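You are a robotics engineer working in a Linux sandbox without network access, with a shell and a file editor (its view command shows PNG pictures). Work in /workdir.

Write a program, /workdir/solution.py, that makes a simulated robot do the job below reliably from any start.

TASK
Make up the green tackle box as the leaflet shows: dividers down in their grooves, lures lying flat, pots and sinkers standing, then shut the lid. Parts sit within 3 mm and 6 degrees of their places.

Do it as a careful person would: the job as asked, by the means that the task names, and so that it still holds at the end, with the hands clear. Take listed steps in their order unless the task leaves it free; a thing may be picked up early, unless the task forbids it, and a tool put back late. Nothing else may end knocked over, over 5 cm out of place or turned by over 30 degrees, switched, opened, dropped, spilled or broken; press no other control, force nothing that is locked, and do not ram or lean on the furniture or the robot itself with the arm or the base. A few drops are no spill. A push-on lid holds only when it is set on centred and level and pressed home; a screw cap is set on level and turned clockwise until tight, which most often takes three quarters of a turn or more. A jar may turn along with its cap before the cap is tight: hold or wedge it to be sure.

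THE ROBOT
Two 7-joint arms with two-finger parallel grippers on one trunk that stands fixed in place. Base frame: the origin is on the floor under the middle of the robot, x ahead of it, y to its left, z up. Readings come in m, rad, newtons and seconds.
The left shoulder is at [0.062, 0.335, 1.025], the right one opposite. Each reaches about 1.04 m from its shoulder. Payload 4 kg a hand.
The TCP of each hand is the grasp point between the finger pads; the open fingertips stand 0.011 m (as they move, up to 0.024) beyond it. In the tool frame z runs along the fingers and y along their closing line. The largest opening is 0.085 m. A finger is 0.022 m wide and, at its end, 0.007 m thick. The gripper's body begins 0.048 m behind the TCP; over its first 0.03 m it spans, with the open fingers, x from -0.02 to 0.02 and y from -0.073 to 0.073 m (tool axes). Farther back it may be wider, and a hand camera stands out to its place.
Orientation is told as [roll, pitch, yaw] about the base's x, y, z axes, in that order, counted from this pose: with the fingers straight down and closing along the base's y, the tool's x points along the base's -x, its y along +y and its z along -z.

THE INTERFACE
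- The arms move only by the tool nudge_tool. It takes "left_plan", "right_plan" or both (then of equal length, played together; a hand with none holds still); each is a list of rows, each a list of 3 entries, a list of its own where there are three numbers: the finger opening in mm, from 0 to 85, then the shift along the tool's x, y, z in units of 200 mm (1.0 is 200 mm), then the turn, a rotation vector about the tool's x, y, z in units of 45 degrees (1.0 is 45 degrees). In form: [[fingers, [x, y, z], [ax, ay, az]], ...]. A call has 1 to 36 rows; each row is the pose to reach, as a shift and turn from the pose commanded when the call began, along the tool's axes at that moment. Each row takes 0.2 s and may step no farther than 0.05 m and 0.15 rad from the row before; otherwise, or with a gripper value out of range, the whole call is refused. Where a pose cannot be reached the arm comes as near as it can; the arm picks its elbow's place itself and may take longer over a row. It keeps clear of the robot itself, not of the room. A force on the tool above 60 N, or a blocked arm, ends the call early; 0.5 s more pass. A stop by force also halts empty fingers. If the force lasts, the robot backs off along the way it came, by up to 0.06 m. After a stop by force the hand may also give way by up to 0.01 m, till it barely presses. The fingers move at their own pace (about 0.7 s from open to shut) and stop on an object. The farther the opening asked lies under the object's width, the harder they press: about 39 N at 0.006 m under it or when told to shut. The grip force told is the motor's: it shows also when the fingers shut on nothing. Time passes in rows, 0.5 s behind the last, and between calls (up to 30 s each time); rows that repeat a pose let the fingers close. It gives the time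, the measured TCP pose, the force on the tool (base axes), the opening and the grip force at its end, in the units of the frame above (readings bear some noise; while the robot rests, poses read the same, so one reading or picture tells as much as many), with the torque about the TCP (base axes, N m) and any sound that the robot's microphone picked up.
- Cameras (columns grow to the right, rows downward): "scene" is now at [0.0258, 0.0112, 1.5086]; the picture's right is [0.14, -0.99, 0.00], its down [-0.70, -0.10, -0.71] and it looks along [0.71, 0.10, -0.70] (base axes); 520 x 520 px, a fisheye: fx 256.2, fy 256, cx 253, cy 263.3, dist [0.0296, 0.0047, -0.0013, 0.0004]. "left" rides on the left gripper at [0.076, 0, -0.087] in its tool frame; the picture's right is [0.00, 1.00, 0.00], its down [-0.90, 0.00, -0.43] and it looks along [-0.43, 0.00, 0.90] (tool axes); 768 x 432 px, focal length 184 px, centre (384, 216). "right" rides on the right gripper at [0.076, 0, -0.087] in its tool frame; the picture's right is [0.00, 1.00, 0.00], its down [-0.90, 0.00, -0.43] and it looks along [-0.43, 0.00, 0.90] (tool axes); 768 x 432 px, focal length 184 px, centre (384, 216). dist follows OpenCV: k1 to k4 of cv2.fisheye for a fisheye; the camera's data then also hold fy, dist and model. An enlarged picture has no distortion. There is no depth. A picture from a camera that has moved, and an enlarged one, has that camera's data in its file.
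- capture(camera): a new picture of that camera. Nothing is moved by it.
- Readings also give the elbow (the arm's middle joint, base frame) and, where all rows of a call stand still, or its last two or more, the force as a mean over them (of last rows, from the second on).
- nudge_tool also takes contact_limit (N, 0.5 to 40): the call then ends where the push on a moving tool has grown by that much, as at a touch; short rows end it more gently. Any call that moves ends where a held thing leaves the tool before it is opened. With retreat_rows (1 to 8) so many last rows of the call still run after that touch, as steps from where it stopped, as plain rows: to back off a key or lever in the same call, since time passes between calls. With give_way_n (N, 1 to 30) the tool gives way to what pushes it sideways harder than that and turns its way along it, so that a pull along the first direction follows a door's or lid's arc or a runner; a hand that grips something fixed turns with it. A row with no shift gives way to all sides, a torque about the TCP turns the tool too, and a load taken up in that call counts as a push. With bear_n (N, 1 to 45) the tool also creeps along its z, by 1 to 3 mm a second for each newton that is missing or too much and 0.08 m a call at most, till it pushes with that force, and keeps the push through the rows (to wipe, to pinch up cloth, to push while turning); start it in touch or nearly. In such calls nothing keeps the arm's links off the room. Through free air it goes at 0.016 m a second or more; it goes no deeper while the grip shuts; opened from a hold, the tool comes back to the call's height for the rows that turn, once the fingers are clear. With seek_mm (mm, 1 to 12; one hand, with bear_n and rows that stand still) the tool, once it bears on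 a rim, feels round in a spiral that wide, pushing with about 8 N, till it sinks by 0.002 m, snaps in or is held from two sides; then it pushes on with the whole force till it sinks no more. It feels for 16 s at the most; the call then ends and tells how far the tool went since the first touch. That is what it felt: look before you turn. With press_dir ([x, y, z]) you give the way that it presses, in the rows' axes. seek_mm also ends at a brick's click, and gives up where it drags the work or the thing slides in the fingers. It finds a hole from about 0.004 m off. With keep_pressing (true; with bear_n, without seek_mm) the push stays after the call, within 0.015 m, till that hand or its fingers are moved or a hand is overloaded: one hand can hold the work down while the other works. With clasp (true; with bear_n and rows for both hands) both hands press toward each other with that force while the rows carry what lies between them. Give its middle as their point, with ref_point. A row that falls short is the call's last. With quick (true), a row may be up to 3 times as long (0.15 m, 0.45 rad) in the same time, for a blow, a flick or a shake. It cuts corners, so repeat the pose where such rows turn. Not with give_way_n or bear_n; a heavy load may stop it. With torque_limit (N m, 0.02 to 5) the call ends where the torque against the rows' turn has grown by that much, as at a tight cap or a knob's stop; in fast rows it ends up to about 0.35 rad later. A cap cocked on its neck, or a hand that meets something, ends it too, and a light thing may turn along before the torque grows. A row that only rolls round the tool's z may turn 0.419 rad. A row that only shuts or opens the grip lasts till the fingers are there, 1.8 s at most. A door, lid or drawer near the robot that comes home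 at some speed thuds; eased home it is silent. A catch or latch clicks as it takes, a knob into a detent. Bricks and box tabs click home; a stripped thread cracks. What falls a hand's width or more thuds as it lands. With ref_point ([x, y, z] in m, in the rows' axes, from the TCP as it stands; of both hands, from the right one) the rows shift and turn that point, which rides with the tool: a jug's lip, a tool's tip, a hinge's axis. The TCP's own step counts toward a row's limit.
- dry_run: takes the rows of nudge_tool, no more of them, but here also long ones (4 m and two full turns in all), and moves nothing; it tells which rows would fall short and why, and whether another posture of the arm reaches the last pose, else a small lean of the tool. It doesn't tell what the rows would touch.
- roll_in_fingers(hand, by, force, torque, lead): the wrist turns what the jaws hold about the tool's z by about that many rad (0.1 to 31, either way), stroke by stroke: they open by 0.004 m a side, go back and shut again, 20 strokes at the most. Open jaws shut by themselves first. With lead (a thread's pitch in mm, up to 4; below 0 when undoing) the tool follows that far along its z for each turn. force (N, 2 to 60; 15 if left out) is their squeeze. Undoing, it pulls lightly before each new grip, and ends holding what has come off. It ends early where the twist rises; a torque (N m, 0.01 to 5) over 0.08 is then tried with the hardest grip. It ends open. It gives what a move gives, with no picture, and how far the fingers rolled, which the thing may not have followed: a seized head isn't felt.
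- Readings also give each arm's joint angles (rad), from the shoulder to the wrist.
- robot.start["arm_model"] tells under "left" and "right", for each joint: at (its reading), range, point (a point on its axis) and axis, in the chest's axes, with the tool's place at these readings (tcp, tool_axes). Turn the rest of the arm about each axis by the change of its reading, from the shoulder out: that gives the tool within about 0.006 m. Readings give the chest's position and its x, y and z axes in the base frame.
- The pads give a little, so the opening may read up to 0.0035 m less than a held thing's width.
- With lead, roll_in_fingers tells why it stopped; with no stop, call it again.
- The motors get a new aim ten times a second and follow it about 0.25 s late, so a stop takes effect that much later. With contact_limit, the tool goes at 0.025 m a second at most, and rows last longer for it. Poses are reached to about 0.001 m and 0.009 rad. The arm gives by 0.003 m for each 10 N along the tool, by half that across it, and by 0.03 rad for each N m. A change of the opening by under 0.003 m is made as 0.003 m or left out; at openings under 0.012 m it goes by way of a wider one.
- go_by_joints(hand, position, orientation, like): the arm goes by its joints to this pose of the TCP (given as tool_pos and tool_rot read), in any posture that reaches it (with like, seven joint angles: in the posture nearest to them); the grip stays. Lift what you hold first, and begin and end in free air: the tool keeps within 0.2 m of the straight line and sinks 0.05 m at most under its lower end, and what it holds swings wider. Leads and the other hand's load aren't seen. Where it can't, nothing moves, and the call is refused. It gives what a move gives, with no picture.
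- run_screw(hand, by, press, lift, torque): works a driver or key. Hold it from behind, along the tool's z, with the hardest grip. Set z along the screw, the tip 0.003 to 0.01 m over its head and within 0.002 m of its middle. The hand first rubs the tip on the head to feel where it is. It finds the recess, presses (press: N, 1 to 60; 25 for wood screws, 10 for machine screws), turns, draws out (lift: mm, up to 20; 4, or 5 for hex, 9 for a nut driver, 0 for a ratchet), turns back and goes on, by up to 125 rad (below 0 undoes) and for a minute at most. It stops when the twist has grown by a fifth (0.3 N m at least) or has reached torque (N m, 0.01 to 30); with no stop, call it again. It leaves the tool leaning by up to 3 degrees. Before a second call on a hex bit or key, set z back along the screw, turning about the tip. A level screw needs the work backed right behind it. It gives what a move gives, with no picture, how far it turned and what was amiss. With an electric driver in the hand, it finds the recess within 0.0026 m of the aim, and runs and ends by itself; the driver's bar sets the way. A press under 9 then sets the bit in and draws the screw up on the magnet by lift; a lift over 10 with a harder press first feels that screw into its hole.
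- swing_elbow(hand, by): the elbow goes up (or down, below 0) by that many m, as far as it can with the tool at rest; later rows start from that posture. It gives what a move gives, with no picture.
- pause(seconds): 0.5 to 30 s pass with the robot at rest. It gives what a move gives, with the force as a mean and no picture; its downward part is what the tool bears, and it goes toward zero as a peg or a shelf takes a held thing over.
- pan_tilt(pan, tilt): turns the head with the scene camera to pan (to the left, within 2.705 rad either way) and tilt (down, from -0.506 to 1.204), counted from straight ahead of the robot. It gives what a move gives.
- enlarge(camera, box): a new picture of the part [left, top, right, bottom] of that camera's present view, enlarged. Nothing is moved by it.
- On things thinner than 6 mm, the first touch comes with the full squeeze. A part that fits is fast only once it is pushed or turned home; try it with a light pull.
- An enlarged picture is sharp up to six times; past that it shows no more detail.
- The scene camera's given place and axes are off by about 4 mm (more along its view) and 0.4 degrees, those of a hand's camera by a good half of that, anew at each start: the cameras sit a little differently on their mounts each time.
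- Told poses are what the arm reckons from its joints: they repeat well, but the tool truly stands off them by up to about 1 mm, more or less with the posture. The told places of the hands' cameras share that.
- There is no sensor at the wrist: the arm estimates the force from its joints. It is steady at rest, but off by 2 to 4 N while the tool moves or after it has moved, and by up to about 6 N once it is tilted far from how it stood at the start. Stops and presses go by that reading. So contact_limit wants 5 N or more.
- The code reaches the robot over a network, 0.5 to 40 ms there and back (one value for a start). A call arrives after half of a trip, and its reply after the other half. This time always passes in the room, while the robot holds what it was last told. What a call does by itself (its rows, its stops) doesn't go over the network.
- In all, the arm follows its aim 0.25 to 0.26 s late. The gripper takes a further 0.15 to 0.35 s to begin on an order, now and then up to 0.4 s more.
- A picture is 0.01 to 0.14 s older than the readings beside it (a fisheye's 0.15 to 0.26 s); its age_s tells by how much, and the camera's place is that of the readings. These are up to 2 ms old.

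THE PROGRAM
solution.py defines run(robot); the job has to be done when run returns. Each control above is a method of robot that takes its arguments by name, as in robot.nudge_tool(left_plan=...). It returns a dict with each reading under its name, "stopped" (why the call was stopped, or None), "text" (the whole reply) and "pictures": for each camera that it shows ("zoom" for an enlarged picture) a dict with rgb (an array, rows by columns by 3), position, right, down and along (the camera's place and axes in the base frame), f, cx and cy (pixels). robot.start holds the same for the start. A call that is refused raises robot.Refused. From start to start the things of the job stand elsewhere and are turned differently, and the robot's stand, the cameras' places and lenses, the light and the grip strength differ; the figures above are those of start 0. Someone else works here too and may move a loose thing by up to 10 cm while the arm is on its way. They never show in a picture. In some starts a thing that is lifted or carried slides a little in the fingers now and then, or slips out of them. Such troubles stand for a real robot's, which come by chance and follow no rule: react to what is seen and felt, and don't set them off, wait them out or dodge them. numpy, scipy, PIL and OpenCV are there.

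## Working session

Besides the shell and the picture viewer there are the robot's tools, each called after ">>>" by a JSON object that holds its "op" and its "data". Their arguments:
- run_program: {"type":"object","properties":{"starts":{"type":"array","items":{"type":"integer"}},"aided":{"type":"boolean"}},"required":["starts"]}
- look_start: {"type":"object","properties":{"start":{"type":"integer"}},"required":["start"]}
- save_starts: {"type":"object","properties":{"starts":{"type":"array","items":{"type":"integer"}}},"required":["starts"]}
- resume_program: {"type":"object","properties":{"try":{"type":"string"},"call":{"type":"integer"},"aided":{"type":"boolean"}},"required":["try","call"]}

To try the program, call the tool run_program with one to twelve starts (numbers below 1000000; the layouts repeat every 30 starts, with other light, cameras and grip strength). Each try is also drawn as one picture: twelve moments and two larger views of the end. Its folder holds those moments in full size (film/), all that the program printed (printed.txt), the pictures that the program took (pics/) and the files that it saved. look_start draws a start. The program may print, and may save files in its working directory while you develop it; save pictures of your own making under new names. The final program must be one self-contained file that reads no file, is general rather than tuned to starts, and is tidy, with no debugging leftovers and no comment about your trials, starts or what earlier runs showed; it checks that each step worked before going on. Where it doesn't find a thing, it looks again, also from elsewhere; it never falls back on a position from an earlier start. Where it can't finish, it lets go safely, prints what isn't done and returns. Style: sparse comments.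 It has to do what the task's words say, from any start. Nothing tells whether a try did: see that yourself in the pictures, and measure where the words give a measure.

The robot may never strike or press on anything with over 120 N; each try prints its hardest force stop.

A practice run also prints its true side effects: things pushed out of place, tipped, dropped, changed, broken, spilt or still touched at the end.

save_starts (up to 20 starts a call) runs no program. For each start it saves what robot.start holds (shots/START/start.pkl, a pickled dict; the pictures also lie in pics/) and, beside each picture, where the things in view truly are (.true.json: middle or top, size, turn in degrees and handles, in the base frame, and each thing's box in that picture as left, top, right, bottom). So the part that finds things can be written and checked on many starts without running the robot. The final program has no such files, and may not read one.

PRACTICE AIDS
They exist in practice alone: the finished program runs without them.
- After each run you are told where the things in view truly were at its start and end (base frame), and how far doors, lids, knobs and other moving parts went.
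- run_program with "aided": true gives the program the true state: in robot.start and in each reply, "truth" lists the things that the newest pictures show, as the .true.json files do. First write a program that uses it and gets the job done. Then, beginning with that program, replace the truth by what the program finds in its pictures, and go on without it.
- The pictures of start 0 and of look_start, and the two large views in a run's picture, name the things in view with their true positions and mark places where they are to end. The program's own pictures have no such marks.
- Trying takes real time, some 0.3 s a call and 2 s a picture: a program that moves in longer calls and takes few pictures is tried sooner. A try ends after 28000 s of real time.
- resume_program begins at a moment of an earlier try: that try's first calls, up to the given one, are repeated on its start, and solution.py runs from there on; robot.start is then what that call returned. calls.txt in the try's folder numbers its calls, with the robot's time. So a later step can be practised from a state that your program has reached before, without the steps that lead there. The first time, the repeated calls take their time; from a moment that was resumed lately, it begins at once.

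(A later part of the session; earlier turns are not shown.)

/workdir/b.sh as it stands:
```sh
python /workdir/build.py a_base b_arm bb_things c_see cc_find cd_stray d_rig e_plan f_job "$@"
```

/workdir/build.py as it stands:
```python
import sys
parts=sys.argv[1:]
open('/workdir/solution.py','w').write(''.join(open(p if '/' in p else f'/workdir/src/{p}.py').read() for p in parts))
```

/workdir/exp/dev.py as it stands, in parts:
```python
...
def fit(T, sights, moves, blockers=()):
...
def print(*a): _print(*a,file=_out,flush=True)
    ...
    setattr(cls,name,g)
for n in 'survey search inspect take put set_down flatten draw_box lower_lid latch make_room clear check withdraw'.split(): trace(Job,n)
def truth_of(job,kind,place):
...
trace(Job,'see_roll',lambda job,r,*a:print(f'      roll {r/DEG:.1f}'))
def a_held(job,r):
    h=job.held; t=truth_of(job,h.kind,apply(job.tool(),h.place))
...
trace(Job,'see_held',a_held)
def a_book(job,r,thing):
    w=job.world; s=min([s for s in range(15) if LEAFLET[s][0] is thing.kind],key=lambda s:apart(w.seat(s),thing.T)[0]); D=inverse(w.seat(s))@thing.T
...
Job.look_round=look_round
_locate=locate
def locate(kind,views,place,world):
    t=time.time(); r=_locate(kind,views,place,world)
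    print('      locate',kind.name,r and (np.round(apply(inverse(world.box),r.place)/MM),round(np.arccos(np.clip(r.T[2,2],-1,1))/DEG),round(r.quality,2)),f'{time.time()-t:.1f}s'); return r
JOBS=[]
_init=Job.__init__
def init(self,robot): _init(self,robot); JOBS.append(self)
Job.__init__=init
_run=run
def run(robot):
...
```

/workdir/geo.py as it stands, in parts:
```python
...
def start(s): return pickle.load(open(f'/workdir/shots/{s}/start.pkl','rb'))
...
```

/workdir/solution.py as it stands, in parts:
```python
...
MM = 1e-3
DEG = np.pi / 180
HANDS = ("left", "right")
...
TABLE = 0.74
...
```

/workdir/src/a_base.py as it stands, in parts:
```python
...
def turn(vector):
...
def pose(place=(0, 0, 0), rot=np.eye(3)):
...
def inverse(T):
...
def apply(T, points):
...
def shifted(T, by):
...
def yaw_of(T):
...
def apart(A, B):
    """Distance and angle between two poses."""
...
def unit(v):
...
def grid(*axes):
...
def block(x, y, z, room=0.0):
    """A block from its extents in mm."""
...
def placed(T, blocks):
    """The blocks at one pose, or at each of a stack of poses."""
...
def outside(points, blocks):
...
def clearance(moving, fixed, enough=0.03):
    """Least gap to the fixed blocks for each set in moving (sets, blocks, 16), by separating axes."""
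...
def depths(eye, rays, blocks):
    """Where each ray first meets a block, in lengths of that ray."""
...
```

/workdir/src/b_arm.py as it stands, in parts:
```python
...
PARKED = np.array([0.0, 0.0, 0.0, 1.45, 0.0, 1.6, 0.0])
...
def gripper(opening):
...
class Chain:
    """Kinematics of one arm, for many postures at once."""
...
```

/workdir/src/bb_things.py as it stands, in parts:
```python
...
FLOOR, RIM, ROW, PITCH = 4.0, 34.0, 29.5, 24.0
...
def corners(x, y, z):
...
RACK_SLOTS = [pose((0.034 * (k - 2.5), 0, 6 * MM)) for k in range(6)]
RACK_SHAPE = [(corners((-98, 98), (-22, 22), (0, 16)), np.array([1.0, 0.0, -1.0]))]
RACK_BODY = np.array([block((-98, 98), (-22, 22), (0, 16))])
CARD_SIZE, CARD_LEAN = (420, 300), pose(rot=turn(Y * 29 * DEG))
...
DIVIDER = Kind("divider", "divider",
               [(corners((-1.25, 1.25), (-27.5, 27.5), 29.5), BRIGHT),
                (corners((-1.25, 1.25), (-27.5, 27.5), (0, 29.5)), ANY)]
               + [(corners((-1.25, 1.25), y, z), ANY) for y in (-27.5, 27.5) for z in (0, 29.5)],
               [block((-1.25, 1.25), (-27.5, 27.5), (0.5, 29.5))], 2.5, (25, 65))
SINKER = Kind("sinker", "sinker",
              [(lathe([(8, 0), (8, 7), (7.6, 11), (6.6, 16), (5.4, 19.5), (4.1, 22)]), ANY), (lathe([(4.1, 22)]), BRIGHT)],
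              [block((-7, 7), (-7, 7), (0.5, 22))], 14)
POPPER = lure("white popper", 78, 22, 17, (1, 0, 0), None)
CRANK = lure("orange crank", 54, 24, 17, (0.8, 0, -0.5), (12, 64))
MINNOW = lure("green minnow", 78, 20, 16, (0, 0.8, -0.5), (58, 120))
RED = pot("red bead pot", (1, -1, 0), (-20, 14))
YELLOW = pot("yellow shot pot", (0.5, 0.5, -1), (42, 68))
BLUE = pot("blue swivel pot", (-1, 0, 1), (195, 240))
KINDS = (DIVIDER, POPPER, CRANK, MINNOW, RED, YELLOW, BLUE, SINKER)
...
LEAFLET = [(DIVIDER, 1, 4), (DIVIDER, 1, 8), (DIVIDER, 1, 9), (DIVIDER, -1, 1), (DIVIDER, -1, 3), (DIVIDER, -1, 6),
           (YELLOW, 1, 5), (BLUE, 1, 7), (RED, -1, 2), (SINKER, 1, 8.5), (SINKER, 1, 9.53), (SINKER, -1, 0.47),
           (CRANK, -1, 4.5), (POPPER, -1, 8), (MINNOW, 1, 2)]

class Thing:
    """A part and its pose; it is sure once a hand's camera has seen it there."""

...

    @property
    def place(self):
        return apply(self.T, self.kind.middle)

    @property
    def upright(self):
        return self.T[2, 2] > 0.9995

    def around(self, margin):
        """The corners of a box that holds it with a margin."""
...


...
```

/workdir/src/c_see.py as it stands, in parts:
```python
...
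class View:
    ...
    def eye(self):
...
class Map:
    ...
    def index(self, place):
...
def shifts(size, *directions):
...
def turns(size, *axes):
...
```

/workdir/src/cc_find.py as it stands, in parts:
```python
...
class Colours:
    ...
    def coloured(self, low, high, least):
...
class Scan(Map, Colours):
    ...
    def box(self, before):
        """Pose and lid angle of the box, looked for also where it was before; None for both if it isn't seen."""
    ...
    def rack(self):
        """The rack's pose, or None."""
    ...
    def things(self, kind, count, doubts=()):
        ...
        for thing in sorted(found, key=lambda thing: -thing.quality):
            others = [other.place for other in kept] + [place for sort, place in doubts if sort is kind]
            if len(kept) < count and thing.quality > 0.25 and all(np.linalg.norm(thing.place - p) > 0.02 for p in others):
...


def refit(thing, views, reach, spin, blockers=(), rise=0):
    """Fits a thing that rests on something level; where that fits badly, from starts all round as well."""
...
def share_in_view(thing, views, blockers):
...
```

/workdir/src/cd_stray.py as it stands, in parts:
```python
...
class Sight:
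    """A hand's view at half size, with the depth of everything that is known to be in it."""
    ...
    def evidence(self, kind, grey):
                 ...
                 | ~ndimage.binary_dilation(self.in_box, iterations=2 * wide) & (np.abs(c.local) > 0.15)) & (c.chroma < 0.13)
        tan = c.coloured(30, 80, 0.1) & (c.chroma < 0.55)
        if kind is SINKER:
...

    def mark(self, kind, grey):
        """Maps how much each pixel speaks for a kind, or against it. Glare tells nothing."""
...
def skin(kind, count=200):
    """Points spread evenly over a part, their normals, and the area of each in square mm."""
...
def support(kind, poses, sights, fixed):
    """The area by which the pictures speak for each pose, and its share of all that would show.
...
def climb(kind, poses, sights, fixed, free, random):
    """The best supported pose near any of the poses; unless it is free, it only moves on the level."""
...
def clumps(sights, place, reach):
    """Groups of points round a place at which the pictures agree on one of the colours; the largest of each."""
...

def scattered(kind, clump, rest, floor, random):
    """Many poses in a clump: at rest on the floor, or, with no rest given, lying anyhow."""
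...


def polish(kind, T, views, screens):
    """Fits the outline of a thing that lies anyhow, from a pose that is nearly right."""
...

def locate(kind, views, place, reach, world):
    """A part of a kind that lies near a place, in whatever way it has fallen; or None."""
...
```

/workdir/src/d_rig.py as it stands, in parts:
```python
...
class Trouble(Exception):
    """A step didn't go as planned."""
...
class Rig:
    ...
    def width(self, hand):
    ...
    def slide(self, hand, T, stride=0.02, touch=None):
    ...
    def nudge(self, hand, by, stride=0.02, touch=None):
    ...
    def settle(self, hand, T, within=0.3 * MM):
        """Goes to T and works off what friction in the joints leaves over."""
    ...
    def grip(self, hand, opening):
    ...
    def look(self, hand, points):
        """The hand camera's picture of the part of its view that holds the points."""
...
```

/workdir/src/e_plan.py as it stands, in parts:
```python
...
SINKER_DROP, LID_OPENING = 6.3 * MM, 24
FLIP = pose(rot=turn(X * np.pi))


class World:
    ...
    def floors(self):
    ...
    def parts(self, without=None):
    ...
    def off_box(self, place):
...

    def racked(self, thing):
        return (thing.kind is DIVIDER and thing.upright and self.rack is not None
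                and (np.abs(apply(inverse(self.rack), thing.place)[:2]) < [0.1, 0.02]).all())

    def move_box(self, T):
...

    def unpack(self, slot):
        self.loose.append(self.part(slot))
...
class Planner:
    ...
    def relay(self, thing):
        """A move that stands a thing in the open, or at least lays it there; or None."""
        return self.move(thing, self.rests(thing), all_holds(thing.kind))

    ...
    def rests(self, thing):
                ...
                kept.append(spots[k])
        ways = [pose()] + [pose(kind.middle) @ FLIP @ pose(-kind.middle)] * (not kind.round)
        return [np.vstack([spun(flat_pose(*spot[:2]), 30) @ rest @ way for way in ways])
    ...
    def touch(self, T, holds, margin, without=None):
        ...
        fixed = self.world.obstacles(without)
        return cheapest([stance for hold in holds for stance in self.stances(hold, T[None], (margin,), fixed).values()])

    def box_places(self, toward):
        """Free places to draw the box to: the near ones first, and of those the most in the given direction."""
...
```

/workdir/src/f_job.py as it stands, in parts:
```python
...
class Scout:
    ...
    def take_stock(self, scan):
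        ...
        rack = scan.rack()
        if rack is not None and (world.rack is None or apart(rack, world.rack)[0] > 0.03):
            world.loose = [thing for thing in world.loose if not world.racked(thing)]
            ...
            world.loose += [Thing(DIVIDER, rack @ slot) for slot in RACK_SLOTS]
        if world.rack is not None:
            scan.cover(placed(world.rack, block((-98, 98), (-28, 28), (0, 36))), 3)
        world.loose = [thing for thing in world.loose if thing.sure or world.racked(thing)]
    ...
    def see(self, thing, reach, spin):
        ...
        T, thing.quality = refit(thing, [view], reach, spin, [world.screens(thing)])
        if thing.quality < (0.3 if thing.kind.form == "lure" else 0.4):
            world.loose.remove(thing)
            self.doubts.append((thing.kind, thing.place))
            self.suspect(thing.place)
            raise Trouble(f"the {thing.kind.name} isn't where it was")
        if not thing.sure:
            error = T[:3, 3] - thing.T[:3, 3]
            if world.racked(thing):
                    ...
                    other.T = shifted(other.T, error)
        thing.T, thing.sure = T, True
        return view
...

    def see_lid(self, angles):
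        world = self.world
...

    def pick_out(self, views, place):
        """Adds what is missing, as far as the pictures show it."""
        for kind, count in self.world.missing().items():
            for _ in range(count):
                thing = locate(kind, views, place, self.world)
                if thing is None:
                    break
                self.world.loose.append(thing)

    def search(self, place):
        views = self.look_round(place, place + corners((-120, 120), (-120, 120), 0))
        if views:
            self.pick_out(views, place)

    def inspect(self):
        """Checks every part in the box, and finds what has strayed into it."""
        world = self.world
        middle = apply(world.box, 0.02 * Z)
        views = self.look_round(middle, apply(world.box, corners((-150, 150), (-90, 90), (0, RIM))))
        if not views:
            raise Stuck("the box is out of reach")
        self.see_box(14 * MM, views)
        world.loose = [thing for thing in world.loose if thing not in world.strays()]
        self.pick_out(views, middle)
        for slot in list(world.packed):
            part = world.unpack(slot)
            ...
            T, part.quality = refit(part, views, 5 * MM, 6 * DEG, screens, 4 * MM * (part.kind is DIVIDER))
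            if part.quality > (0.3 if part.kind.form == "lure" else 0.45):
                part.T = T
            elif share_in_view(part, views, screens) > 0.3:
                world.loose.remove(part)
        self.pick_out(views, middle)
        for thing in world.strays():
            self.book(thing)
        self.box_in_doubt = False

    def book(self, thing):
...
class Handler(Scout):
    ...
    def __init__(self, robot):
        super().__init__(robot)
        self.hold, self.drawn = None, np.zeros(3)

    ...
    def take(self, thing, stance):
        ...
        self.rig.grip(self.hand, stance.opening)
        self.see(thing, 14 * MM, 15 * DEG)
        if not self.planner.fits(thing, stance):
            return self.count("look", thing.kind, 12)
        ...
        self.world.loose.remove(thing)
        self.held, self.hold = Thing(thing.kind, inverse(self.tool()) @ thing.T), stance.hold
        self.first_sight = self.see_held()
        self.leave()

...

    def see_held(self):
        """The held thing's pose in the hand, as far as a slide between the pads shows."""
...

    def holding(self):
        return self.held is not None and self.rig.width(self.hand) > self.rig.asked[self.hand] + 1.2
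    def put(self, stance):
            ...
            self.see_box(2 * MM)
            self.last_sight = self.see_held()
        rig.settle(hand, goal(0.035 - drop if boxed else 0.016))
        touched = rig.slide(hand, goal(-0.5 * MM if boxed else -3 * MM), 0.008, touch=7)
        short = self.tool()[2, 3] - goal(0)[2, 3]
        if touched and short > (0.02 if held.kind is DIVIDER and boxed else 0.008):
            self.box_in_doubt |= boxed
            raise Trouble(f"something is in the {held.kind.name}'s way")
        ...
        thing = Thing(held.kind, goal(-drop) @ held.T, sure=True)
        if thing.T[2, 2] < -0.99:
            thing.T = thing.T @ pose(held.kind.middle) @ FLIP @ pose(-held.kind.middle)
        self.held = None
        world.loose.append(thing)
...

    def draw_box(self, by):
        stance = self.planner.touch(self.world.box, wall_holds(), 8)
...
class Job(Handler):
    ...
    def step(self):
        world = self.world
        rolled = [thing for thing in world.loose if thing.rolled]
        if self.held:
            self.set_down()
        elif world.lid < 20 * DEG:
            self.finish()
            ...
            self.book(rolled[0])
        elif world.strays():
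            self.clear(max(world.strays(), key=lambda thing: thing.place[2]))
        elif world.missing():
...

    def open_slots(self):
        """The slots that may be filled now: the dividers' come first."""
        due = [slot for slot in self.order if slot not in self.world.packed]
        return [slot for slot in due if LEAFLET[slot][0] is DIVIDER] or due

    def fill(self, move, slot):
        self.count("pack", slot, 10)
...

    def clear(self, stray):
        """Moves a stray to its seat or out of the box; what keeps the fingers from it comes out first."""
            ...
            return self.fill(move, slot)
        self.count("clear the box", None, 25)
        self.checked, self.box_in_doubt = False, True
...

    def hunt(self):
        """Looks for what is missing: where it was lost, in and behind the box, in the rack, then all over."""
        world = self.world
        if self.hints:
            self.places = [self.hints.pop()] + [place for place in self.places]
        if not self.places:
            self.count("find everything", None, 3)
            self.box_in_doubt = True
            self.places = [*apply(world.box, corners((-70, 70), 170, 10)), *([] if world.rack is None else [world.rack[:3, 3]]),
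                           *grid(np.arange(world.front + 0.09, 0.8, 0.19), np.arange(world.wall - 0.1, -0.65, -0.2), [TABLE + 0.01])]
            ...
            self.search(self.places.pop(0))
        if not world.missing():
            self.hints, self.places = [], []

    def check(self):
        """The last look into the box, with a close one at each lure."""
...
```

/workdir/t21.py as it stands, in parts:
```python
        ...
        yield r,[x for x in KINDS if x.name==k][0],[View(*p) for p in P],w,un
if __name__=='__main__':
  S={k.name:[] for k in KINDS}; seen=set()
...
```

```bash
cd /workdir; python - <<'E'
p='src/cd_stray.py'; s=open(p).read()
s=s.replace("tan = c.coloured(30, 80, 0.1)","tan = c.coloured(38, 80, 0.1)")
a=s.index('def locate(')
s=s[:a]+'''def readings(kind, clump, sights, world):
    """The ways in which a part may lie in a clump, each with the price of believing it."""
    middle, random = clump.mean(0), np.random.default_rng(0)
    views, screens = [sight.view for sight in sights], [world.screens()]
    fixed = np.vstack([world.floors(), world.parts()])
    fixed = fixed[outside(middle, fixed) < (0.03 if kind.round else 0.06)]
    for rest, price in kind.rests + [(None, 0.1 if kind is DIVIDER else 0.17)]:
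        free = rest is None
        T = climb(kind, scattered(kind, clump, rest, world.floor_under(middle), random), sights, fixed, free, random)
        trials = [T] if support(kind, T[None], sights, fixed)[1] > 0.1 else []
        if trials and kind is not DIVIDER and (kind.form == "lure" or abs(T[2, 2]) < 0.9):
            length, centre = T[:3, 2 if kind.round else 0], pose(apply(T, kind.middle))
            about = pose(rot=turn(np.pi * (unit(Z - length * length[2]) if free else Z)))
            trials.append(climb(kind, (centre @ about @ inverse(centre) @ T)[None], sights, fixed, free, random))
        for T in trials:
            T, quality = polish(kind, T, views, screens) if free else refit(Thing(kind, T), views, 2.5 * MM, 8 * DEG, screens)
            area, share = np.ravel(support(kind, T[None], sights, fixed))
            if quality > 0.42 and share > 0.12 and area > (35 if kind.round else 110):
                yield Thing(kind, levelled(kind, T), quality, True), area, price - 0.4 * share


def levelled(kind, T):
    """The same outline, with the part's own z as near to upright as its symmetry allows."""
    centre = pose(kind.middle)
    ways = {"lure": [turn(X * a * DEG) for a in range(0, 360, 3)], "divider": [np.eye(3), turn(X * np.pi)]}
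    return max([T] + [T @ centre @ pose(rot=R) @ inverse(centre) for R in ways.get(kind.form, [])], key=lambda T: T[2, 2])


def locate(kind, views, place, reach, world):
    """The parts of a kind that may lie near a place, in whatever way they have fallen; the likeliest first."""
    sights, found = [Sight(view, world) for view in views], []
    grey = np.median(np.vstack([sight.log[sight.bare] for sight in sights] + [sights[0].log[0]]), axis=0)
    for sight in sights:
        sight.mark(kind, grey)
    for clump in clumps(sights, place, reach):
        found += readings(kind, clump, sights, world)

    def belief(thing, area, price):
        return thing.quality - price + 0.6 * area / max(a for other, a, _ in found if np.linalg.norm(other.place - thing.place) < 0.03)

    return [thing for thing, _, _ in sorted(found, key=lambda f: -belief(*f))]
'''
open(p,'w').write(s)

p='src/bb_things.py'; s=open(p).read()
s=s.replace("RACK_BODY = np.array([block((-98, 98), (-22, 22), (0, 16))])",
"RACK_BODY = np.array([block((-98, 98), (-22, 22), (0, 6))]\n                     + [block(np.clip([x - 12, x + 12], -98, 98), (-22, 22), (0, 16)) for x in range(-102, 103, 34)])")
s=s.replace('''           (YELLOW, 1, 5), (BLUE, 1, 7), (RED, -1, 2), (SINKER, 1, 8.5), (SINKER, 1, 9.53), (SINKER, -1, 0.47),
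           (CRANK, -1, 4.5), (POPPER, -1, 8), (MINNOW, 1, 2)]''','''           (CRANK, -1, 4.5), (POPPER, -1, 8), (MINNOW, 1, 2),
           (YELLOW, 1, 5), (BLUE, 1, 7), (RED, -1, 2), (SINKER, 1, 8.5), (SINKER, 1, 9.53), (SINKER, -1, 0.47)]
STAGES = (range(6), range(6, 9), range(9, 15))''')
open(p,'w').write(s)

p='src/e_plan.py'; s=open(p).read()
s=s.replace("FLIP = pose(rot=turn(X * np.pi))\n","")
s=s.replace("ways = [pose()] + [pose(kind.middle) @ FLIP @ pose(-kind.middle)] * (not kind.round)","ways = [pose()] + [kind.flip] * (not kind.round)")
s=s.replace('''    def racked(self, thing):
        return (thing.kind is DIVIDER and thing.upright and self.rack is not None
                and (np.abs(apply(inverse(self.rack), thing.place)[:2]) < [0.1, 0.02]).all())
''','''    def over_rack(self, place):
        return self.rack is not None and (np.abs(apply(inverse(self.rack), place)[:2]) < [0.1, 0.02]).all()

    def racked(self, thing):
        return thing.kind is DIVIDER and thing.upright and self.over_rack(thing.place)

    def floor_under(self, place):
        return self.seat(0)[2, 3] if self.off_box(place) < 0 else TABLE + 6 * MM * self.over_rack(place)

    def move_rack(self, T):
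        """Where the rack isn't known any more, nor are the dividers in it."""
        for thing in list(filter(self.racked, self.loose)):
            if T is None:
                self.loose.remove(thing)
            else:
                thing.T = T @ inverse(self.rack) @ thing.T
        self.rack = T
''')
open(p,'w').write(s)
E
cat > t27.py <<'E'
# locate + relay plan on drop samples (slots were numbered dividers, pots, sinkers, lures in that data)
from t21 import *
class FakeRig:
    def __init__(s):
        st=pickle.load(open('shots/0/start.pkl','rb')); s.chains={h:Chain(st,h) for h in HANDS}
    def joints(s,h): return PARKED
rig=FakeRig()
def samples(sel):
  D=list(drops())
  for i in sel:
    r,kind,V,w,un=D[i]
    w.packed={(k if k<6 else k+3 if k<12 else k-6):T for k,T in w.packed.items()}
    prev=D[i-1][4] if D[i-1][0]==r else []
    tr=[t for t in un if kind.name in t['name']]
    if not tr: continue
    t=max(tr,key=lambda t:min([np.linalg.norm(np.subtract(t['centre'],p['centre'])) for p in prev if kind.name in p['name']],default=1)); c=np.array(t['centre'])
    n=len(w.loose)
    for k in KINDS:
        for u in un:
            if k.name in u['name'] and u is not t and np.linalg.norm(u['centre']-c)<0.075:
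                w.loose+=[f for f in locate(k,V,np.array(u['centre']),0.025,w) if np.linalg.norm(f.place-u['centre'])<0.008][:1]
    F=[f for f in locate(kind,V,c,0.04,w) if np.linalg.norm(f.place-c)<0.035]
    del w.loose[n:]
    yield i,w,(F[0] if F else None),t
if __name__=='__main__':
    S=[(i,{k:v for k,v in w.__dict__.items() if k!='loose'},[(t.kind.name,t.T) for t in w.loose],th and (th.kind.name,th.T,th.quality),t) for i,w,th,t in samples(range(int(sys.argv[1]),54,2))]
    pickle.dump(S,open(f'strays{sys.argv[1]}.pkl','wb'))
E
export OMP_NUM_THREADS=1; (python t27.py 0 & python t27.py 1; wait)
cat > t28.py <<'E'
from t27 import *
K={k.name:k for k in KINDS}
def strays():
  for i,d,loose,th,t in sorted(pickle.load(open('strays0.pkl','rb'))+pickle.load(open('strays1.pkl','rb')),key=lambda s:s[0]):
    if not th: continue
    w=World(); w.__dict__.update(d); w.loose=[Thing(K[n],T) for n,T in loose]; th=Thing(K[th[0]],th[1],th[2]); w.loose.append(th)
    yield i,w,th,t
if __name__=='__main__':
  for i,w,th,t in strays():
    if i%2!=int(sys.argv[1]): continue
    P=Planner(rig,w); t0=time.time(); m=P.relay(th)
    print(i,th.kind.name[:6],np.round(apply(inverse(w.box),th.place)/MM).astype(int),'err',((th.place-t['centre'])/MM).round().astype(int),'t%.0f/%d'%(np.arccos(np.clip(th.T[2,2],-1,1))/DEG,t['tilt']),'%.0fs'%(time.time()-t0),'NOPLAN' if not m else f"p{m.price:.1f} w{m.pick.hold.width} o{m.pick.opening} -> t{np.arccos(np.clip(m.put.T[2,2],-1,1))/DEG:.0f} lean {np.arccos(-(m.pick.T@m.pick.hold.tool)[2,2].clip(-1,1))/DEG:.0f},{np.arccos(-(m.put.T@m.pick.hold.tool)[2,2].clip(-1,1))/DEG:.0f}",flush=True)
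E
(python t28.py 0 > o1.txt 2>&1 & python t28.py 1 > o2.txt 2>&1; wait); cat o1.txt o2.txt | sort -k2,2 -s
```

```text
18 blue s [  7 -42  18] err [ 0  0 -1] t90/90 3s NOPLAN
9 blue s [-12 -33  22] err [-1  1  2] t94/91 2s p2.9 w27.5 o31.5 -> t90 lean 9,0
27 blue s [-28 -36  22] err [0 0 1] t16/14 3s NOPLAN
53 blue s [ 48 -40  18] err [ 0 -1  0] t90/90 2s NOPLAN
0 divide [ 88 -34  31] err [0 1 0] t90/90 1s p3.0 w2.5 o19.5 -> t180 lean 45,45
6 divide [-78 -35  31] err [1 1 0] t86/90 2s p5.3 w2.5 o19.5 -> t0 lean 26,60
14 divide [  1 -34  31] err [ 0  1 -1] t90/90 1s p3.7 w2.5 o19.5 -> t0 lean 45,45
24 divide [81 35 33] err [ 1 -1  0] t45/138 0s p2.3 w2.5 o19.5 -> t0 lean 30,15
30 divide [-66 -30  22] err [0 0 0] t90/90 1s p8.0 w29.5 o33.5 -> t90 lean 53,15
38 divide [21 21 35] err [0 0 1] t49/132 0s p1.3 w2.5 o19.5 -> t0 lean 19,30
48 divide [-24  28  31] err [ 0 -1  0] t90/90 0s p3.8 w2.5 o19.5 -> t180 lean 30,60
1 divide [-99 -24  21] err [1 0 0] t89/90 1s NOPLAN
7 divide [-34  34  31] err [-1 -2  0] t87/90 0s p3.4 w2.5 o19.5 -> t180 lean 48,45
15 divide [-39 -41  31] err [ 0  0 -1] t89/90 1s p3.8 w2.5 o19.5 -> t0 lean 44,45
23 divide [  2 -33  22] err [0 0 0] t82/85 1s NOPLAN
29 divide [ 80 -28  31] err [ 0 -1  0] t90/90 4s p8.4 w29.5 o46.5 -> t90 lean 30,60
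39 divide [-87  13  27] err [0 0 1] t73/108 1s p7.7 w29.5 o38.5 -> t90 lean 18,45
47 divide [37 36 31] err [ 1 -1  0] t88/90 0s p4.3 w2.5 o19.5 -> t180 lean 47,45
2 green  [62 11 35] err [-2  1  3] t41/46 2s p6.9 w20 o37 -> t0 lean 17,45
16 green  [ 46 -17  37] err [ 0 -1  1] t18/21 1s p2.4 w20 o29 -> t0 lean 3,15
40 green  [12 48 34] err [ 0 -1  2] t43/102 2s p8.4 w20 o24 -> t0 lean 43,0
52 green  [-86  -9  41] err [ 1 -3  0] t1/24 0s p0.3 w20 o37 -> t0 lean 1,0
13 green  [ 2 41 27] err [-3  0  3] t26/27 1s p3.9 w20 o29 -> t0 lean 14,15
31 green  [-72  34  12] err [ 0 -1  1] t0/25 1s p2.9 w20 o37 -> t0 lean 0,0
4 orange [ 83 -43  29] err [-1 -1  2] t45/85 1s p3.5 w24 o28 -> t0 lean 15,30
44 orange [ 32 -38  16] err [-1  0  4] t1/3 2s NOPLAN
35 orange [-71  15  23] err [1 1 2] t22/54 2s NOPLAN
12 red be [27 -7 48] err [0 0 1] t1/2 0s p-0.3 w27.5 o44.5 -> t0 lean 1,0
46 red be [-103  -27   18] err [-1  1  0] t90/90 2s NOPLAN
21 red be [-102  -35   19] err [0 0 0] t91/93 2s NOPLAN
20 sinker [-52  18  11] err [-1  1 -1] t101/101 1s p6.6 w14.5 o18.5 -> t101 lean 24,19
34 sinker [-4 47 11] err [1 1 0] t101/101 1s NOPLAN
42 sinker [-61  32  11] err [-4  3  0] t101/101 1s p2.9 w16 o20 -> t101 lean 4,4
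3 sinker [ 42 -32  11] err [-3  0  0] t101/101 4s p2.7 w22 o39 -> t101 lean 11,11
11 sinker [ 55 -47  11] err [-2  2  0] t101/101 1s NOPLAN
19 sinker [-18 -15  11] err [-1  1  0] t101/101 1s NOPLAN
33 sinker [-104   37   11] err [-2 -2  0] t101/101 1s NOPLAN
37 sinker [13 16 15] err [ 1 -1 -2] t0/0 2s NOPLAN
43 sinker [ -9 -19  11] err [ 1  1 -1] t101/93 1s p4.6 w14.5 o23.5 -> t101 lean 15,4
45 sinker [-107   28   15] err [ 0  0 -2] t0/0 1s p2.5 w16 o20 -> t0 lean 0,0
51 sinker [-111   45   15] err [ 0 -1 -2] t0/0 1s NOPLAN
26 white  [ 71 -26  12] err [0 0 0] t0/25 2s p6.2 w22 o26 -> t0 lean 15,15
50 white  [ 26 -15  45] err [-2 -1  2] t1/74 0s p1.6 w22 o39 -> t0 lean 1,0
5 white  [-16  21  40] err [2 0 2] t55/65 1s p4.0 w22 o39 -> t0 lean 25,30
41 white  [-39 -49  39] err [-1 -2  4] t48/49 0s p3.9 w22 o39 -> t0 lean 3,45
10 yellow [-79 -24  17] err [ 0 -1  0] t0/0 0s p0.4 w27.5 o44.5 -> t0 lean 0,0
17 yellow [-68 -35  21] err [3 1 1] t19/0 0s p0.4 w27.5 o44.5 -> t0 lean 15,15
25 yellow [-93  32  20] err [-1  2  2] t104/90 1s p2.0 w27.5 o36.5 -> t90 lean 30,15
49 yellow [-106   20   18] err [ 0 -2  0] t90/90 2s NOPLAN
```

```bash
cd /workdir
python - <<'E'
p='src/cd_stray.py'; s=open(p).read()
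s=s.replace('''            if quality > 0.42 and share > 0.12 and area > (35 if kind.round else 110):
                yield Thing(kind, levelled(kind, T), quality, True), area, price - 0.4 * share
''','''            thing = Thing(kind, levelled(kind, T), quality, True)
            needless = free and kind is not DIVIDER and any(
                abs(thing.place[2] - floor - other.place[2]) < 4.5 * MM and abs(thing.tilt - other.tilt) < 16 * DEG
                for other in (Thing(kind, rest) for rest, _ in kind.rests))
            if quality > 0.42 and share > 0.12 and area > (35 if kind.round else 110):
                yield thing, area, price + 0.2 * needless - 0.4 * share
''').replace("rest, world.floor_under(middle), random)","rest, floor, random)").replace('''    views, screens = [sight.view for sight in sights], [world.screens()]
''','''    views, screens, floor = [sight.view for sight in sights], [world.screens()], world.floor_under(middle)
''')
open(p,'w').write(s)

p='src/bb_things.py'; s=open(p).read()
s=s.replace('''    @property
    def upright(self):
        return self.T[2, 2] > 0.9995
''','''    @property
    def tilt(self):
        return np.arccos(np.clip(self.T[2, 2], -1, 1))

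    @property
    def upright(self):
        return self.tilt < 2 * DEG
''')
open(p,'w').write(s)

p='src/e_plan.py'; s=open(p).read()
s=s.replace('''    def unpack(self, slot):''','''    def to_open(self, thing):
        """The way from a thing in the box to the middle line of its row, clear of what stands across that."""
        x, y, _ = apply(inverse(self.box), thing.place)
        spot, along = apply(self.box, [x, np.sign(y) * ROW * MM, 12 * MM]), self.box[:3, 0]
        ahead, back = 0.1 * depths(spot, 0.1 * np.array([along, -along]), self.parts(thing))
        wanted = min(0.048, (ahead + back) / 2)
        return (spot - thing.place) * [1, 1, 0] + along * (max(0, wanted - back) - max(0, wanted - ahead))

    def unpack(self, slot):''')
s=s.replace('''    def box_places(self, toward):''','''    def stroke(self, thing, by):
        """A stance of the shut fingertips on top of a thing and their way, which draws or rolls it along; or None."""
        points = apply(thing.T, skin(thing.kind)[0])
        top = np.append(thing.place[:2], points[np.linalg.norm((points - thing.place)[:, :2], axis=1) < 9 * MM, 2].max())
        axis = thing.T[:3, 2 if thing.kind.round else 0]
        rolls = unit(np.cross(axis, Z)) * (thing.kind is not DIVIDER and abs(axis[2]) < 0.7)
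        way = by + rolls * (np.clip(2 * by @ rolls, -0.018, 0.018) - by @ rolls)
        way *= min(1, 0.028 / np.linalg.norm(way))
        holds = [Hold((x, y, 0), pitched(pitch, heading), 0, (-11 * np.sign(pitch), 0), np.hypot(x, y) / 12 + abs(pitch) / 12)
                 for x, y in grid(*[(0, 4, -4)] * 2) for pitch in (0, 20, -20) for heading in range(0, 360, 90)]
        T, fixed = pose(top - 3 * MM * unit(by), self.world.box[:3, :3]), self.world.obstacles(thing)
        for share in (1, 0.6, 0.3):
            tools = np.array([shifted(T @ hold.tool, share * way - MM * Z) for hold in holds])
            free = clearance(placed(tools, gripper(0)), fixed) > 0.2 * MM
            stance = self.touch(T, itertools.compress(holds, free), 0, thing)
            if stance:
                return stance, share * way

    def box_places(self, toward):''')
s=s.replace('''        return cheapest([stance for hold in holds for stance in self.stances(hold, T[None], (margin,), fixed).values()])''',
'''        return cheapest(stance._replace(price=stance.price + hold.price) for hold in holds
                        for stance in self.stances(hold, T[None], (margin,), fixed).values())''')
open(p,'w').write(s)

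p='src/f_job.py'; s=open(p).read()
def rep(a,b):
    global s
    assert a in s,a
    s=s.replace(a,b)
def between(a,b,new):
    global s
    i=s.index(a); j=s.index(b,i); s=s[:i]+new+s[j:]
between("        if rack is not None and (world.rack is None or","        if world.rack is not None:\n            scan.cover",'''        if rack is not None and (world.rack is None or np.linalg.norm((rack - world.rack)[:3, 3]) > 0.03):
            world.move_rack(None)
            world.rack = rack
            world.loose += [Thing(DIVIDER, rack @ slot) for slot in RACK_SLOTS if world.missing()[DIVIDER] == len(RACK_SLOTS)]
''')
between("        if not thing.sure:\n            error","        thing.T, thing.sure = T, True",'''        for other in world.loose if not thing.sure and not world.racked(thing) else ():
            if not other.sure and not world.racked(other) and other is not thing and apart(other.T, T)[0] < 0.1:
                other.T = shifted(other.T, (T - thing.T)[:3, 3])
''')
rep("if thing.quality < (0.3 if thing.kind.form == \"lure\" else 0.4):","if thing.quality < (0.3 if thing.kind.form == \"lure\" or not thing.upright else 0.4):")
rep("self.doubts.append((thing.kind, thing.place))","self.doubts.append(thing)")
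rep('''    def see_lid(self''','''    def see_rack(self):
        world = self.world
        view = self.rig.look(self.hand, apply(world.rack, corners((-120, 120), (-45, 45), 16)))
        dividers = [(apply(inverse(world.rack) @ thing.T, cloud), cue)
                    for thing in filter(world.racked, world.loose) for cloud, cue in DIVIDER.shape[:1]]
        T, quality = fit(world.rack, [(view, RACK_SHAPE + dividers)], shifts(18 * MM, X, Y) + turns(5 * DEG, Z))
        world.move_rack(T if quality > 0.3 else None)
        if world.rack is None:
            raise Trouble("the rack isn't where it was")

    def see_lid(self''')
between("    def pick_out(self","    def search(self",'''    def pick_out(self, views, place):
        """Adds what is missing, as far as the pictures show it; what isn't in a seat gets a closer look."""
        world = self.world

        def credible(thing):
            return sum(other.kind is thing.kind and np.linalg.norm(other.place - thing.place) < 4 * MM for other in self.doubts) < 3

        while found := [thing for kind in world.missing()
                        for thing in list(filter(credible, locate(kind, views, place, 0.17, world)))[:1]]:
            thing = max(found, key=lambda thing: thing.quality)
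            if thing.quality < 0.7 or not thing.upright and thing.kind is not DIVIDER:
                close = self.look_round(thing.place, thing.around(0.02))
                close += [self.rig.look(self.hand, thing.around(0.13))] * bool(close)
                again = locate(thing.kind, close, thing.place, 0.024, world) if close else [thing]
                if not again:
                    self.doubts += [thing] * 3
                    continue
                thing = again[0]
            world.loose.append(thing)

''')
rep('''        self.pick_out(views, middle)
        for slot in list(world.packed):''','''        for slot in list(world.packed):''')
rep('''            if part.quality > (0.3 if part.kind.form == "lure" else 0.45):
                part.T = T
            elif share_in_view(part, views, screens) > 0.3:
                world.loose.remove(part)
''','''            if part.quality > (0.4 if part.kind.form == "lure" else 0.58):
                part.T = T
            elif share_in_view(part, views, screens) > 0.3:
                world.loose.remove(part)
                self.hints.append(part.place)
''')
rep('''        if views:
            self.pick_out(views, place)
''','''        if views:
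            self.pick_out(views, place)
        for thing in self.world.strays():
            self.book(thing)
''')
rep("self.hold, self.drawn = None, np.zeros(3)","self.hold, self.grasp, self.drawn = None, None, np.zeros(3)")
rep('''        self.see(thing, 14 * MM, 15 * DEG)
        if not self.planner.fits''','''        if self.world.racked(thing):
            self.see_rack()
        self.see(thing, (8 if thing.sure or self.world.racked(thing) else 22) * MM, 15 * DEG)
        if not self.planner.fits''')
rep('''        self.held, self.hold = Thing(thing.kind, inverse(self.tool()) @ thing.T), stance.hold
        self.first_sight = self.see_held()
''','''        self.held, self.hold = Thing(thing.kind, inverse(self.tool()) @ thing.T), stance.hold
        self.grasp = self.rig.width(self.hand)
''')
between("    def see_held(self)","    def holding(self)","")
rep('''            self.last_sight = self.see_held()
''','''            if abs(rig.width(hand) - self.grasp) > 0.9:
                raise Trouble(f"the {held.kind.name} has shifted in the fingers")
''')
rep("if touched and short > (0.02 if held.kind is DIVIDER and boxed else 0.008):\n            self.box_in_doubt |= boxed","if touched and boxed and short > (5 if held.kind is SINKER else 20) * MM:\n            self.box_in_doubt = True")
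rep('''        if thing.T[2, 2] < -0.99:
            thing.T = thing.T @ pose(held.kind.middle) @ FLIP @ pose(-held.kind.middle)
''','''        if thing.T[2, 2] < -0.99:
            thing.T = thing.T @ held.kind.flip
''')
rep('''        self.book(thing)

    def carry''','''        self.box_in_doubt |= boxed and thing.kind.round and thing.quality < 0.6
        self.book(thing)

    def carry''')
rep('''    def draw_box(self''','''    def coax(self, thing, stance, way):
        """Draws a thing along under the shut fingertips, then finds it again."""
        rig, hand, before = self.rig, stance.hand, thing.place
        self.enter(stance)
        rig.grip(hand, 0)
        self.see_box(14 * MM)
        self.see(thing, 5 * MM, 8 * DEG)
        tips = shifted(stance.T @ stance.hold.tool, thing.place - before)
        self.world.loose.remove(thing)
        self.suspect(thing.place + way / 2)
        rig.settle(hand, shifted(tips, 0.025 * Z), 0.6 * MM)
        if rig.slide(hand, shifted(tips, -8 * MM * Z), 4 * MM, touch=5):
            rig.nudge(hand, way, 3 * MM, touch=12)
        rig.nudge(hand, 5 * MM * Z, 2 * MM)
        self.leave()

    def draw_box(self''')
between("    def open_slots(self)","    def fill(self",'''    def open_slots(self):
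        """The slots that may be filled now."""
        stage = next((stage for stage in STAGES if set(stage) - set(self.world.packed)), ())
        return [slot for slot in self.order if slot in stage and slot not in self.world.packed]

''')
between('''        self.count("clear the box"''',"    def hunt(self)",'''        self.count("clear the box", None, 40)
        self.checked, self.box_in_doubt = False, True
        move = next(filter(None, map(planner.relay, [stray] + [thing for thing in world.strays() if thing is not stray])), None)
        if move:
            return self.carry(move)
        by = world.to_open(stray)
        stroke = np.linalg.norm(by) > 2 * MM and self.tries["coax", stray.kind] % 6 < 5 and planner.stroke(stray, by)
        self.tries["coax", stray.kind] += 1
        if stroke:
            return self.coax(stray, *stroke)
        row = np.sign(apply(inverse(world.box), stray.place)[1])
        for slot in sorted(world.packed, key=lambda slot: np.linalg.norm(world.part(slot).place - stray.place) + (LEAFLET[slot][1] != row)):
            part = world.unpack(slot)
            move = planner.relay(part) if np.linalg.norm(part.place - stray.place) < 0.08 else None
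            if move:
                return self.carry(move)
            self.book(part)
        if not self.tries["coax", stray.kind] % 6 == 0:
            raise Stuck(f"the {stray.kind.name} can't be got out of the box")

''')
rep('''            self.places = [*apply(world.box, corners((-70, 70), 170, 10)), *([] if world.rack is None else [world.rack[:3, 3]]),''',
'''            self.places = [*([world.rack[:3, 3]] if world.rack is not None and world.missing()[DIVIDER] else []),
                           *apply(world.box, corners((-70, 70), 170, 10)),''')
rep('''        if self.hints:
            self.places = [self.hints.pop()] + [place for place in self.places]
''','''        if self.hints:
            self.places.insert(0, self.hints.pop())
''')
rep('''        if not world.missing():
            self.hints, self.places = [], []

''','''
''')
rep('''        rolled = [thing for thing in world.loose if thing.rolled]
''','''        rolled = [thing for thing in world.loose if thing.rolled]
        if not world.missing():
            self.hints, self.places = [], []
''')
rep('''        elif world.strays():
            self.clear''','''        elif world.strays() and not self.hints:
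            self.clear''')
open(p,'w').write(s)
p='src/cc_find.py'; s=open(p).read()
rep("[place for sort, place in doubts if sort is kind]","[other.place for other in doubts if other.kind is kind]")
open(p,'w').write(s)
p='exp/dev.py'; s=open(p).read()
between("def a_held","def a_book","")
between("_locate=locate","JOBS=[]",'''_locate=locate
def locate(kind,views,place,reach,world):
    t=time.time(); F=_locate(kind,views,place,reach,world)
    for r in F[:1]:
        u=truth_of(JOBS[-1],kind,r.place)
        print('      locate',kind.name,np.round(apply(inverse(world.box),r.place)/MM),f't{r.tilt/DEG:.0f} q{r.quality:.2f}',*(['err',np.round((r.place-u['centre'])/MM),f"t{u['tilt']}"] if u else []),f'{time.time()-t:.1f}s')
    if not F: print('      locate',kind.name,'-')
    return F
''')
rep("set_down flatten","set_down coax flatten")
open(p,'w').write(s)
E
cat > t29.py <<'E'
from t28 import *
for i,w,th,t in strays():
    if i%2!=int(sys.argv[1]) or i not in (18,27,53,1,23,44,35,46,21,34,11,19,33,37,51,49): continue
    P=Planner(rig,w); out=[]
    for n in range(8):
        if P.relay(th): out.append('RELAY'); break
        by=w.to_open(th); t0=time.time(); s=np.linalg.norm(by)>2*MM and P.stroke(th,by)
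        if s:
            k=min(1,np.linalg.norm(s[1])/np.linalg.norm(by)); th.T=shifted(th.T,by*k); out.append(f'coax{(w.box[:3,:3].T@by*k/MM)[:2].round()} {time.time()-t0:.0f}s'); continue
        row=np.sign(apply(inverse(w.box),th.place)[1])
        for slot in sorted(w.packed,key=lambda slot:np.linalg.norm(w.part(slot).place-th.place)+(LEAFLET[slot][1]!=row))[:3]:
            T=w.packed[slot]; part=w.unpack(slot); m=P.relay(part); w.loose.remove(part)
            if m: out.append(f'unpack{slot}'); break
            w.packed[slot]=T
        else: out.append('STUCK'); break
    print(i,th.kind.name[:6],*out,flush=True)
E
export OMP_NUM_THREADS=1; (python t29.py 0 > o1.txt 2>&1 & python t29.py 1 > o2.txt 2>&1; wait); cat o1.txt o2.txt | sort -k2,2 -s
```

```text
18 blue s coax[-20.   8.] 2s RELAY
27 blue s coax[17.  7.] 2s RELAY
53 blue s coax[25. 11.] 2s RELAY
1 divide coax[14. -6.] 1s unpack4 coax[13.  0.] 2s unpack0 unpack1 STUCK
23 divide coax[-13.   4.] 2s unpack4 coax[-13.   0.] 2s unpack5 RELAY
44 orange coax[0. 8.] 1s unpack4 unpack10 unpack1 unpack2 STUCK
35 orange coax[-1. 15.] 1s RELAY
46 red be coax[18. -2.] 2s RELAY
21 red be coax[26.  5.] 2s RELAY
34 sinker unpack0 unpack10 unpack1 unpack4 STUCK
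11 sinker coax[18. 18.] 0s RELAY
19 sinker coax[ -7. -14.] 0s RELAY
33 sinker coax[27. -7.] 1s RELAY
37 sinker coax[-14.  13.] 0s RELAY
51 sinker coax[ 26. -10.] 0s RELAY
49 yellow coax[27.  8.] 1s RELAY
```

```bash
cd /workdir; sed -i 's/return self.move(thing, self.rests(thing), all_holds(thing.kind))/return self.move(thing, self.rests(thing), packing_holds(thing.kind) + all_holds(thing.kind))/' src/e_plan.py
export OMP_NUM_THREADS=1; (python t27.py 0 & python t27.py 1; wait); cat > t30.py <<'E'
from t28 import *
for i,w,th,t in strays():
    if i not in (34,44): continue
    P=Planner(rig,w); by=w.to_open(th); print(i,apply(inverse(w.box),th.place)/MM,th.tilt/DEG,w.box[:3,:3].T@by/MM,w.box[:3,3],yaw_of(w.box)/DEG,w.lid/DEG,P.stroke(th,by) is not None,P.relay(th) is not None, w.packed.keys())
    T=pose(th.place+8*MM*Z,w.box[:3,:3])
    for h in range(0,360,90):
        for y in (0,-4,-8):
            H=Hold((0,y,0),pitched(0,h),0); print(h,y,(clearance(placed((T@H.tool)[None],gripper(0)),w.obstacles(th))/MM).round(1),list(P.stances(H,T[None],(0,),w.obstacles(th))))
    break
E
python t30.py
```

```text
34 [-3.94384785 46.84636479 11.3       ] 101.0 [  3.69795572 -17.34636479   0.        ] [0.64124194 0.03962173 0.73965148] 96.51278061892083 125.33091450860005 False False dict_keys([0, 1, 5, 4, 7, 10])
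0 0 [-5.3] []
0 -4 [-1.3] []
0 -8 [2.7] ['left', 'right']
90 0 [-3.3] []
90 -4 [0.7] ['left', 'right']
90 -8 [4.7] ['left', 'right']
180 0 [-5.3] []
180 -4 [-1.3] []
180 -8 [2.7] ['left', 'right']
270 0 [-25.4] []
270 -4 [-21.4] []
270 -8 [-17.4] []
```

```bash
cd /workdir; python - <<'E'
p='src/e_plan.py'; s=open(p).read()
a=s.index("        holds = [Hold((x, y, 0), pitched"); b=s.index("        for share in (1, 0.6, 0.3)")
s=s[:a]+'''        holds = [Hold(point, pitched(pitch, heading), 0, (-11 * np.sign(pitch), 0), point @ unit(by) / 16 + abs(pitch) / 12 + offset)
                 for heading in range(0, 360, 90) for pitch in (0, 20, -20) for x, y in grid((0, 4, -4, 8, -8), (0, 4, -4))
                 for point, offset in [(turn(Z * heading * DEG) @ (x, y, 0), np.hypot(x, y) / 8)] if not (pitch and x)]
        T, fixed = pose(top, self.world.box[:3, :3]), self.world.obstacles(thing)
'''+s[b:]
s=s.replace("point @ unit(by) / 16","point @ ahead / 16").replace("        holds = [Hold(point, pitched(pitch, heading), 0, (-11","        ahead = unit(by) @ self.world.box[:3, :3]\n        holds = [Hold(point, pitched(pitch, heading), 0, (-11")
open(p,'w').write(s)
p='src/f_job.py'; s=open(p).read()
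print(s[s.index("    def clear"):s.index("    def check")])
E
cat > exp/slip.py <<'E'

# dev only: lets go of parts on purpose, to practise the recoveries
import os
RATE=0.22
_put=Job.put; _rnd=None; _dropped=set()
def put(self,stance):
    global _rnd
    w=self.world
    if _rnd is None: _rnd=np.random.default_rng(int(abs(w.box[0,3])*1e7)+SEED)
    key=(self.held.kind.name,len(w.packed))
    if w.off_box(stance.T[:3,3])<0 and key not in _dropped and _rnd.uniform()<RATE and len(_dropped)<3:
        _dropped.add(key)
        if _rnd.uniform()<0.6:
            self.enter(stance); self.rig.nudge(self.hand,np.r_[_rnd.normal(size=2)*5,-_rnd.uniform(0,25)]*MM); where='box'
        else: where='table'; self.rig.nudge(self.hand,np.r_[_rnd.normal(size=2)*15,20]*MM)
        print('DROP',self.held.kind.name,where); a=self.rig.asked[self.hand]
        self.rig.grip(self.hand,self.rig.width(self.hand)+8); self.rig.grip(self.hand,a)
        raise Trouble('practice drop')
    return _put(self,stance)
Job.put=put
SEED=0
E
sh b.sh exp/dev.py && python -c "import ast;ast.parse(open('solution.py').read())"; python -m pyflakes solution.py 2>&1 | head
```

```text
    def clear(self, stray):
        """Moves a stray to its seat or out of the box; what keeps the fingers from it comes out first."""
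        world, planner = self.world, self.planner
        slots = [slot for slot in self.open_slots() if LEAFLET[slot][0] is stray.kind]
        slot = min(slots, key=lambda slot: apart(world.seat(slot), stray.T)[0], default=None)
        move = slot is not None and planner.pack(stray, slot)
        if move:
            return self.fill(move, slot)
        self.count("clear the box", None, 40)
        self.checked, self.box_in_doubt = False, True
        move = next(filter(None, map(planner.relay, [stray] + [thing for thing in world.strays() if thing is not stray])), None)
        if move:
            return self.carry(move)
        by = world.to_open(stray)
        stroke = np.linalg.norm(by) > 2 * MM and self.tries["coax", stray.kind] % 6 < 5 and planner.stroke(stray, by)
        self.tries["coax", stray.kind] += 1
        if stroke:
            return self.coax(stray, *stroke)
        row = np.sign(apply(inverse(world.box), stray.place)[1])
        for slot in sorted(world.packed, key=lambda slot: np.linalg.norm(world.part(slot).place - stray.place) + (LEAFLET[slot][1] != row)):
            part = world.unpack(slot)
            move = planner.relay(part) if np.linalg.norm(part.place - stray.place) < 0.08 else None
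            if move:
                return self.carry(move)
            self.book(part)
        if not self.tries["coax", stray.kind] % 6 == 0:
            raise Stuck(f"the {stray.kind.name} can't be got out of the box")

    def hunt(self):
        """Looks for what is missing: where it was lost, in and behind the box, in the rack, then all over."""
        world = self.world
        if self.hints:
            self.places.insert(0, self.hints.pop())
        if not self.places:
            self.count("find everything", None, 3)
            self.box_in_doubt = True
            self.places = [*([world.rack[:3, 3]] if world.rack is not None and world.missing()[DIVIDER] else []),
                           *apply(world.box, corners((-70, 70), 170, 10)),
                           *grid(np.arange(world.front + 0.09, 0.8, 0.19), np.arange(world.wall - 0.1, -0.65, -0.2), [TABLE + 0.01])]
        else:
            self.search(self.places.pop(0))
python3.13: No module named pyflakes
```

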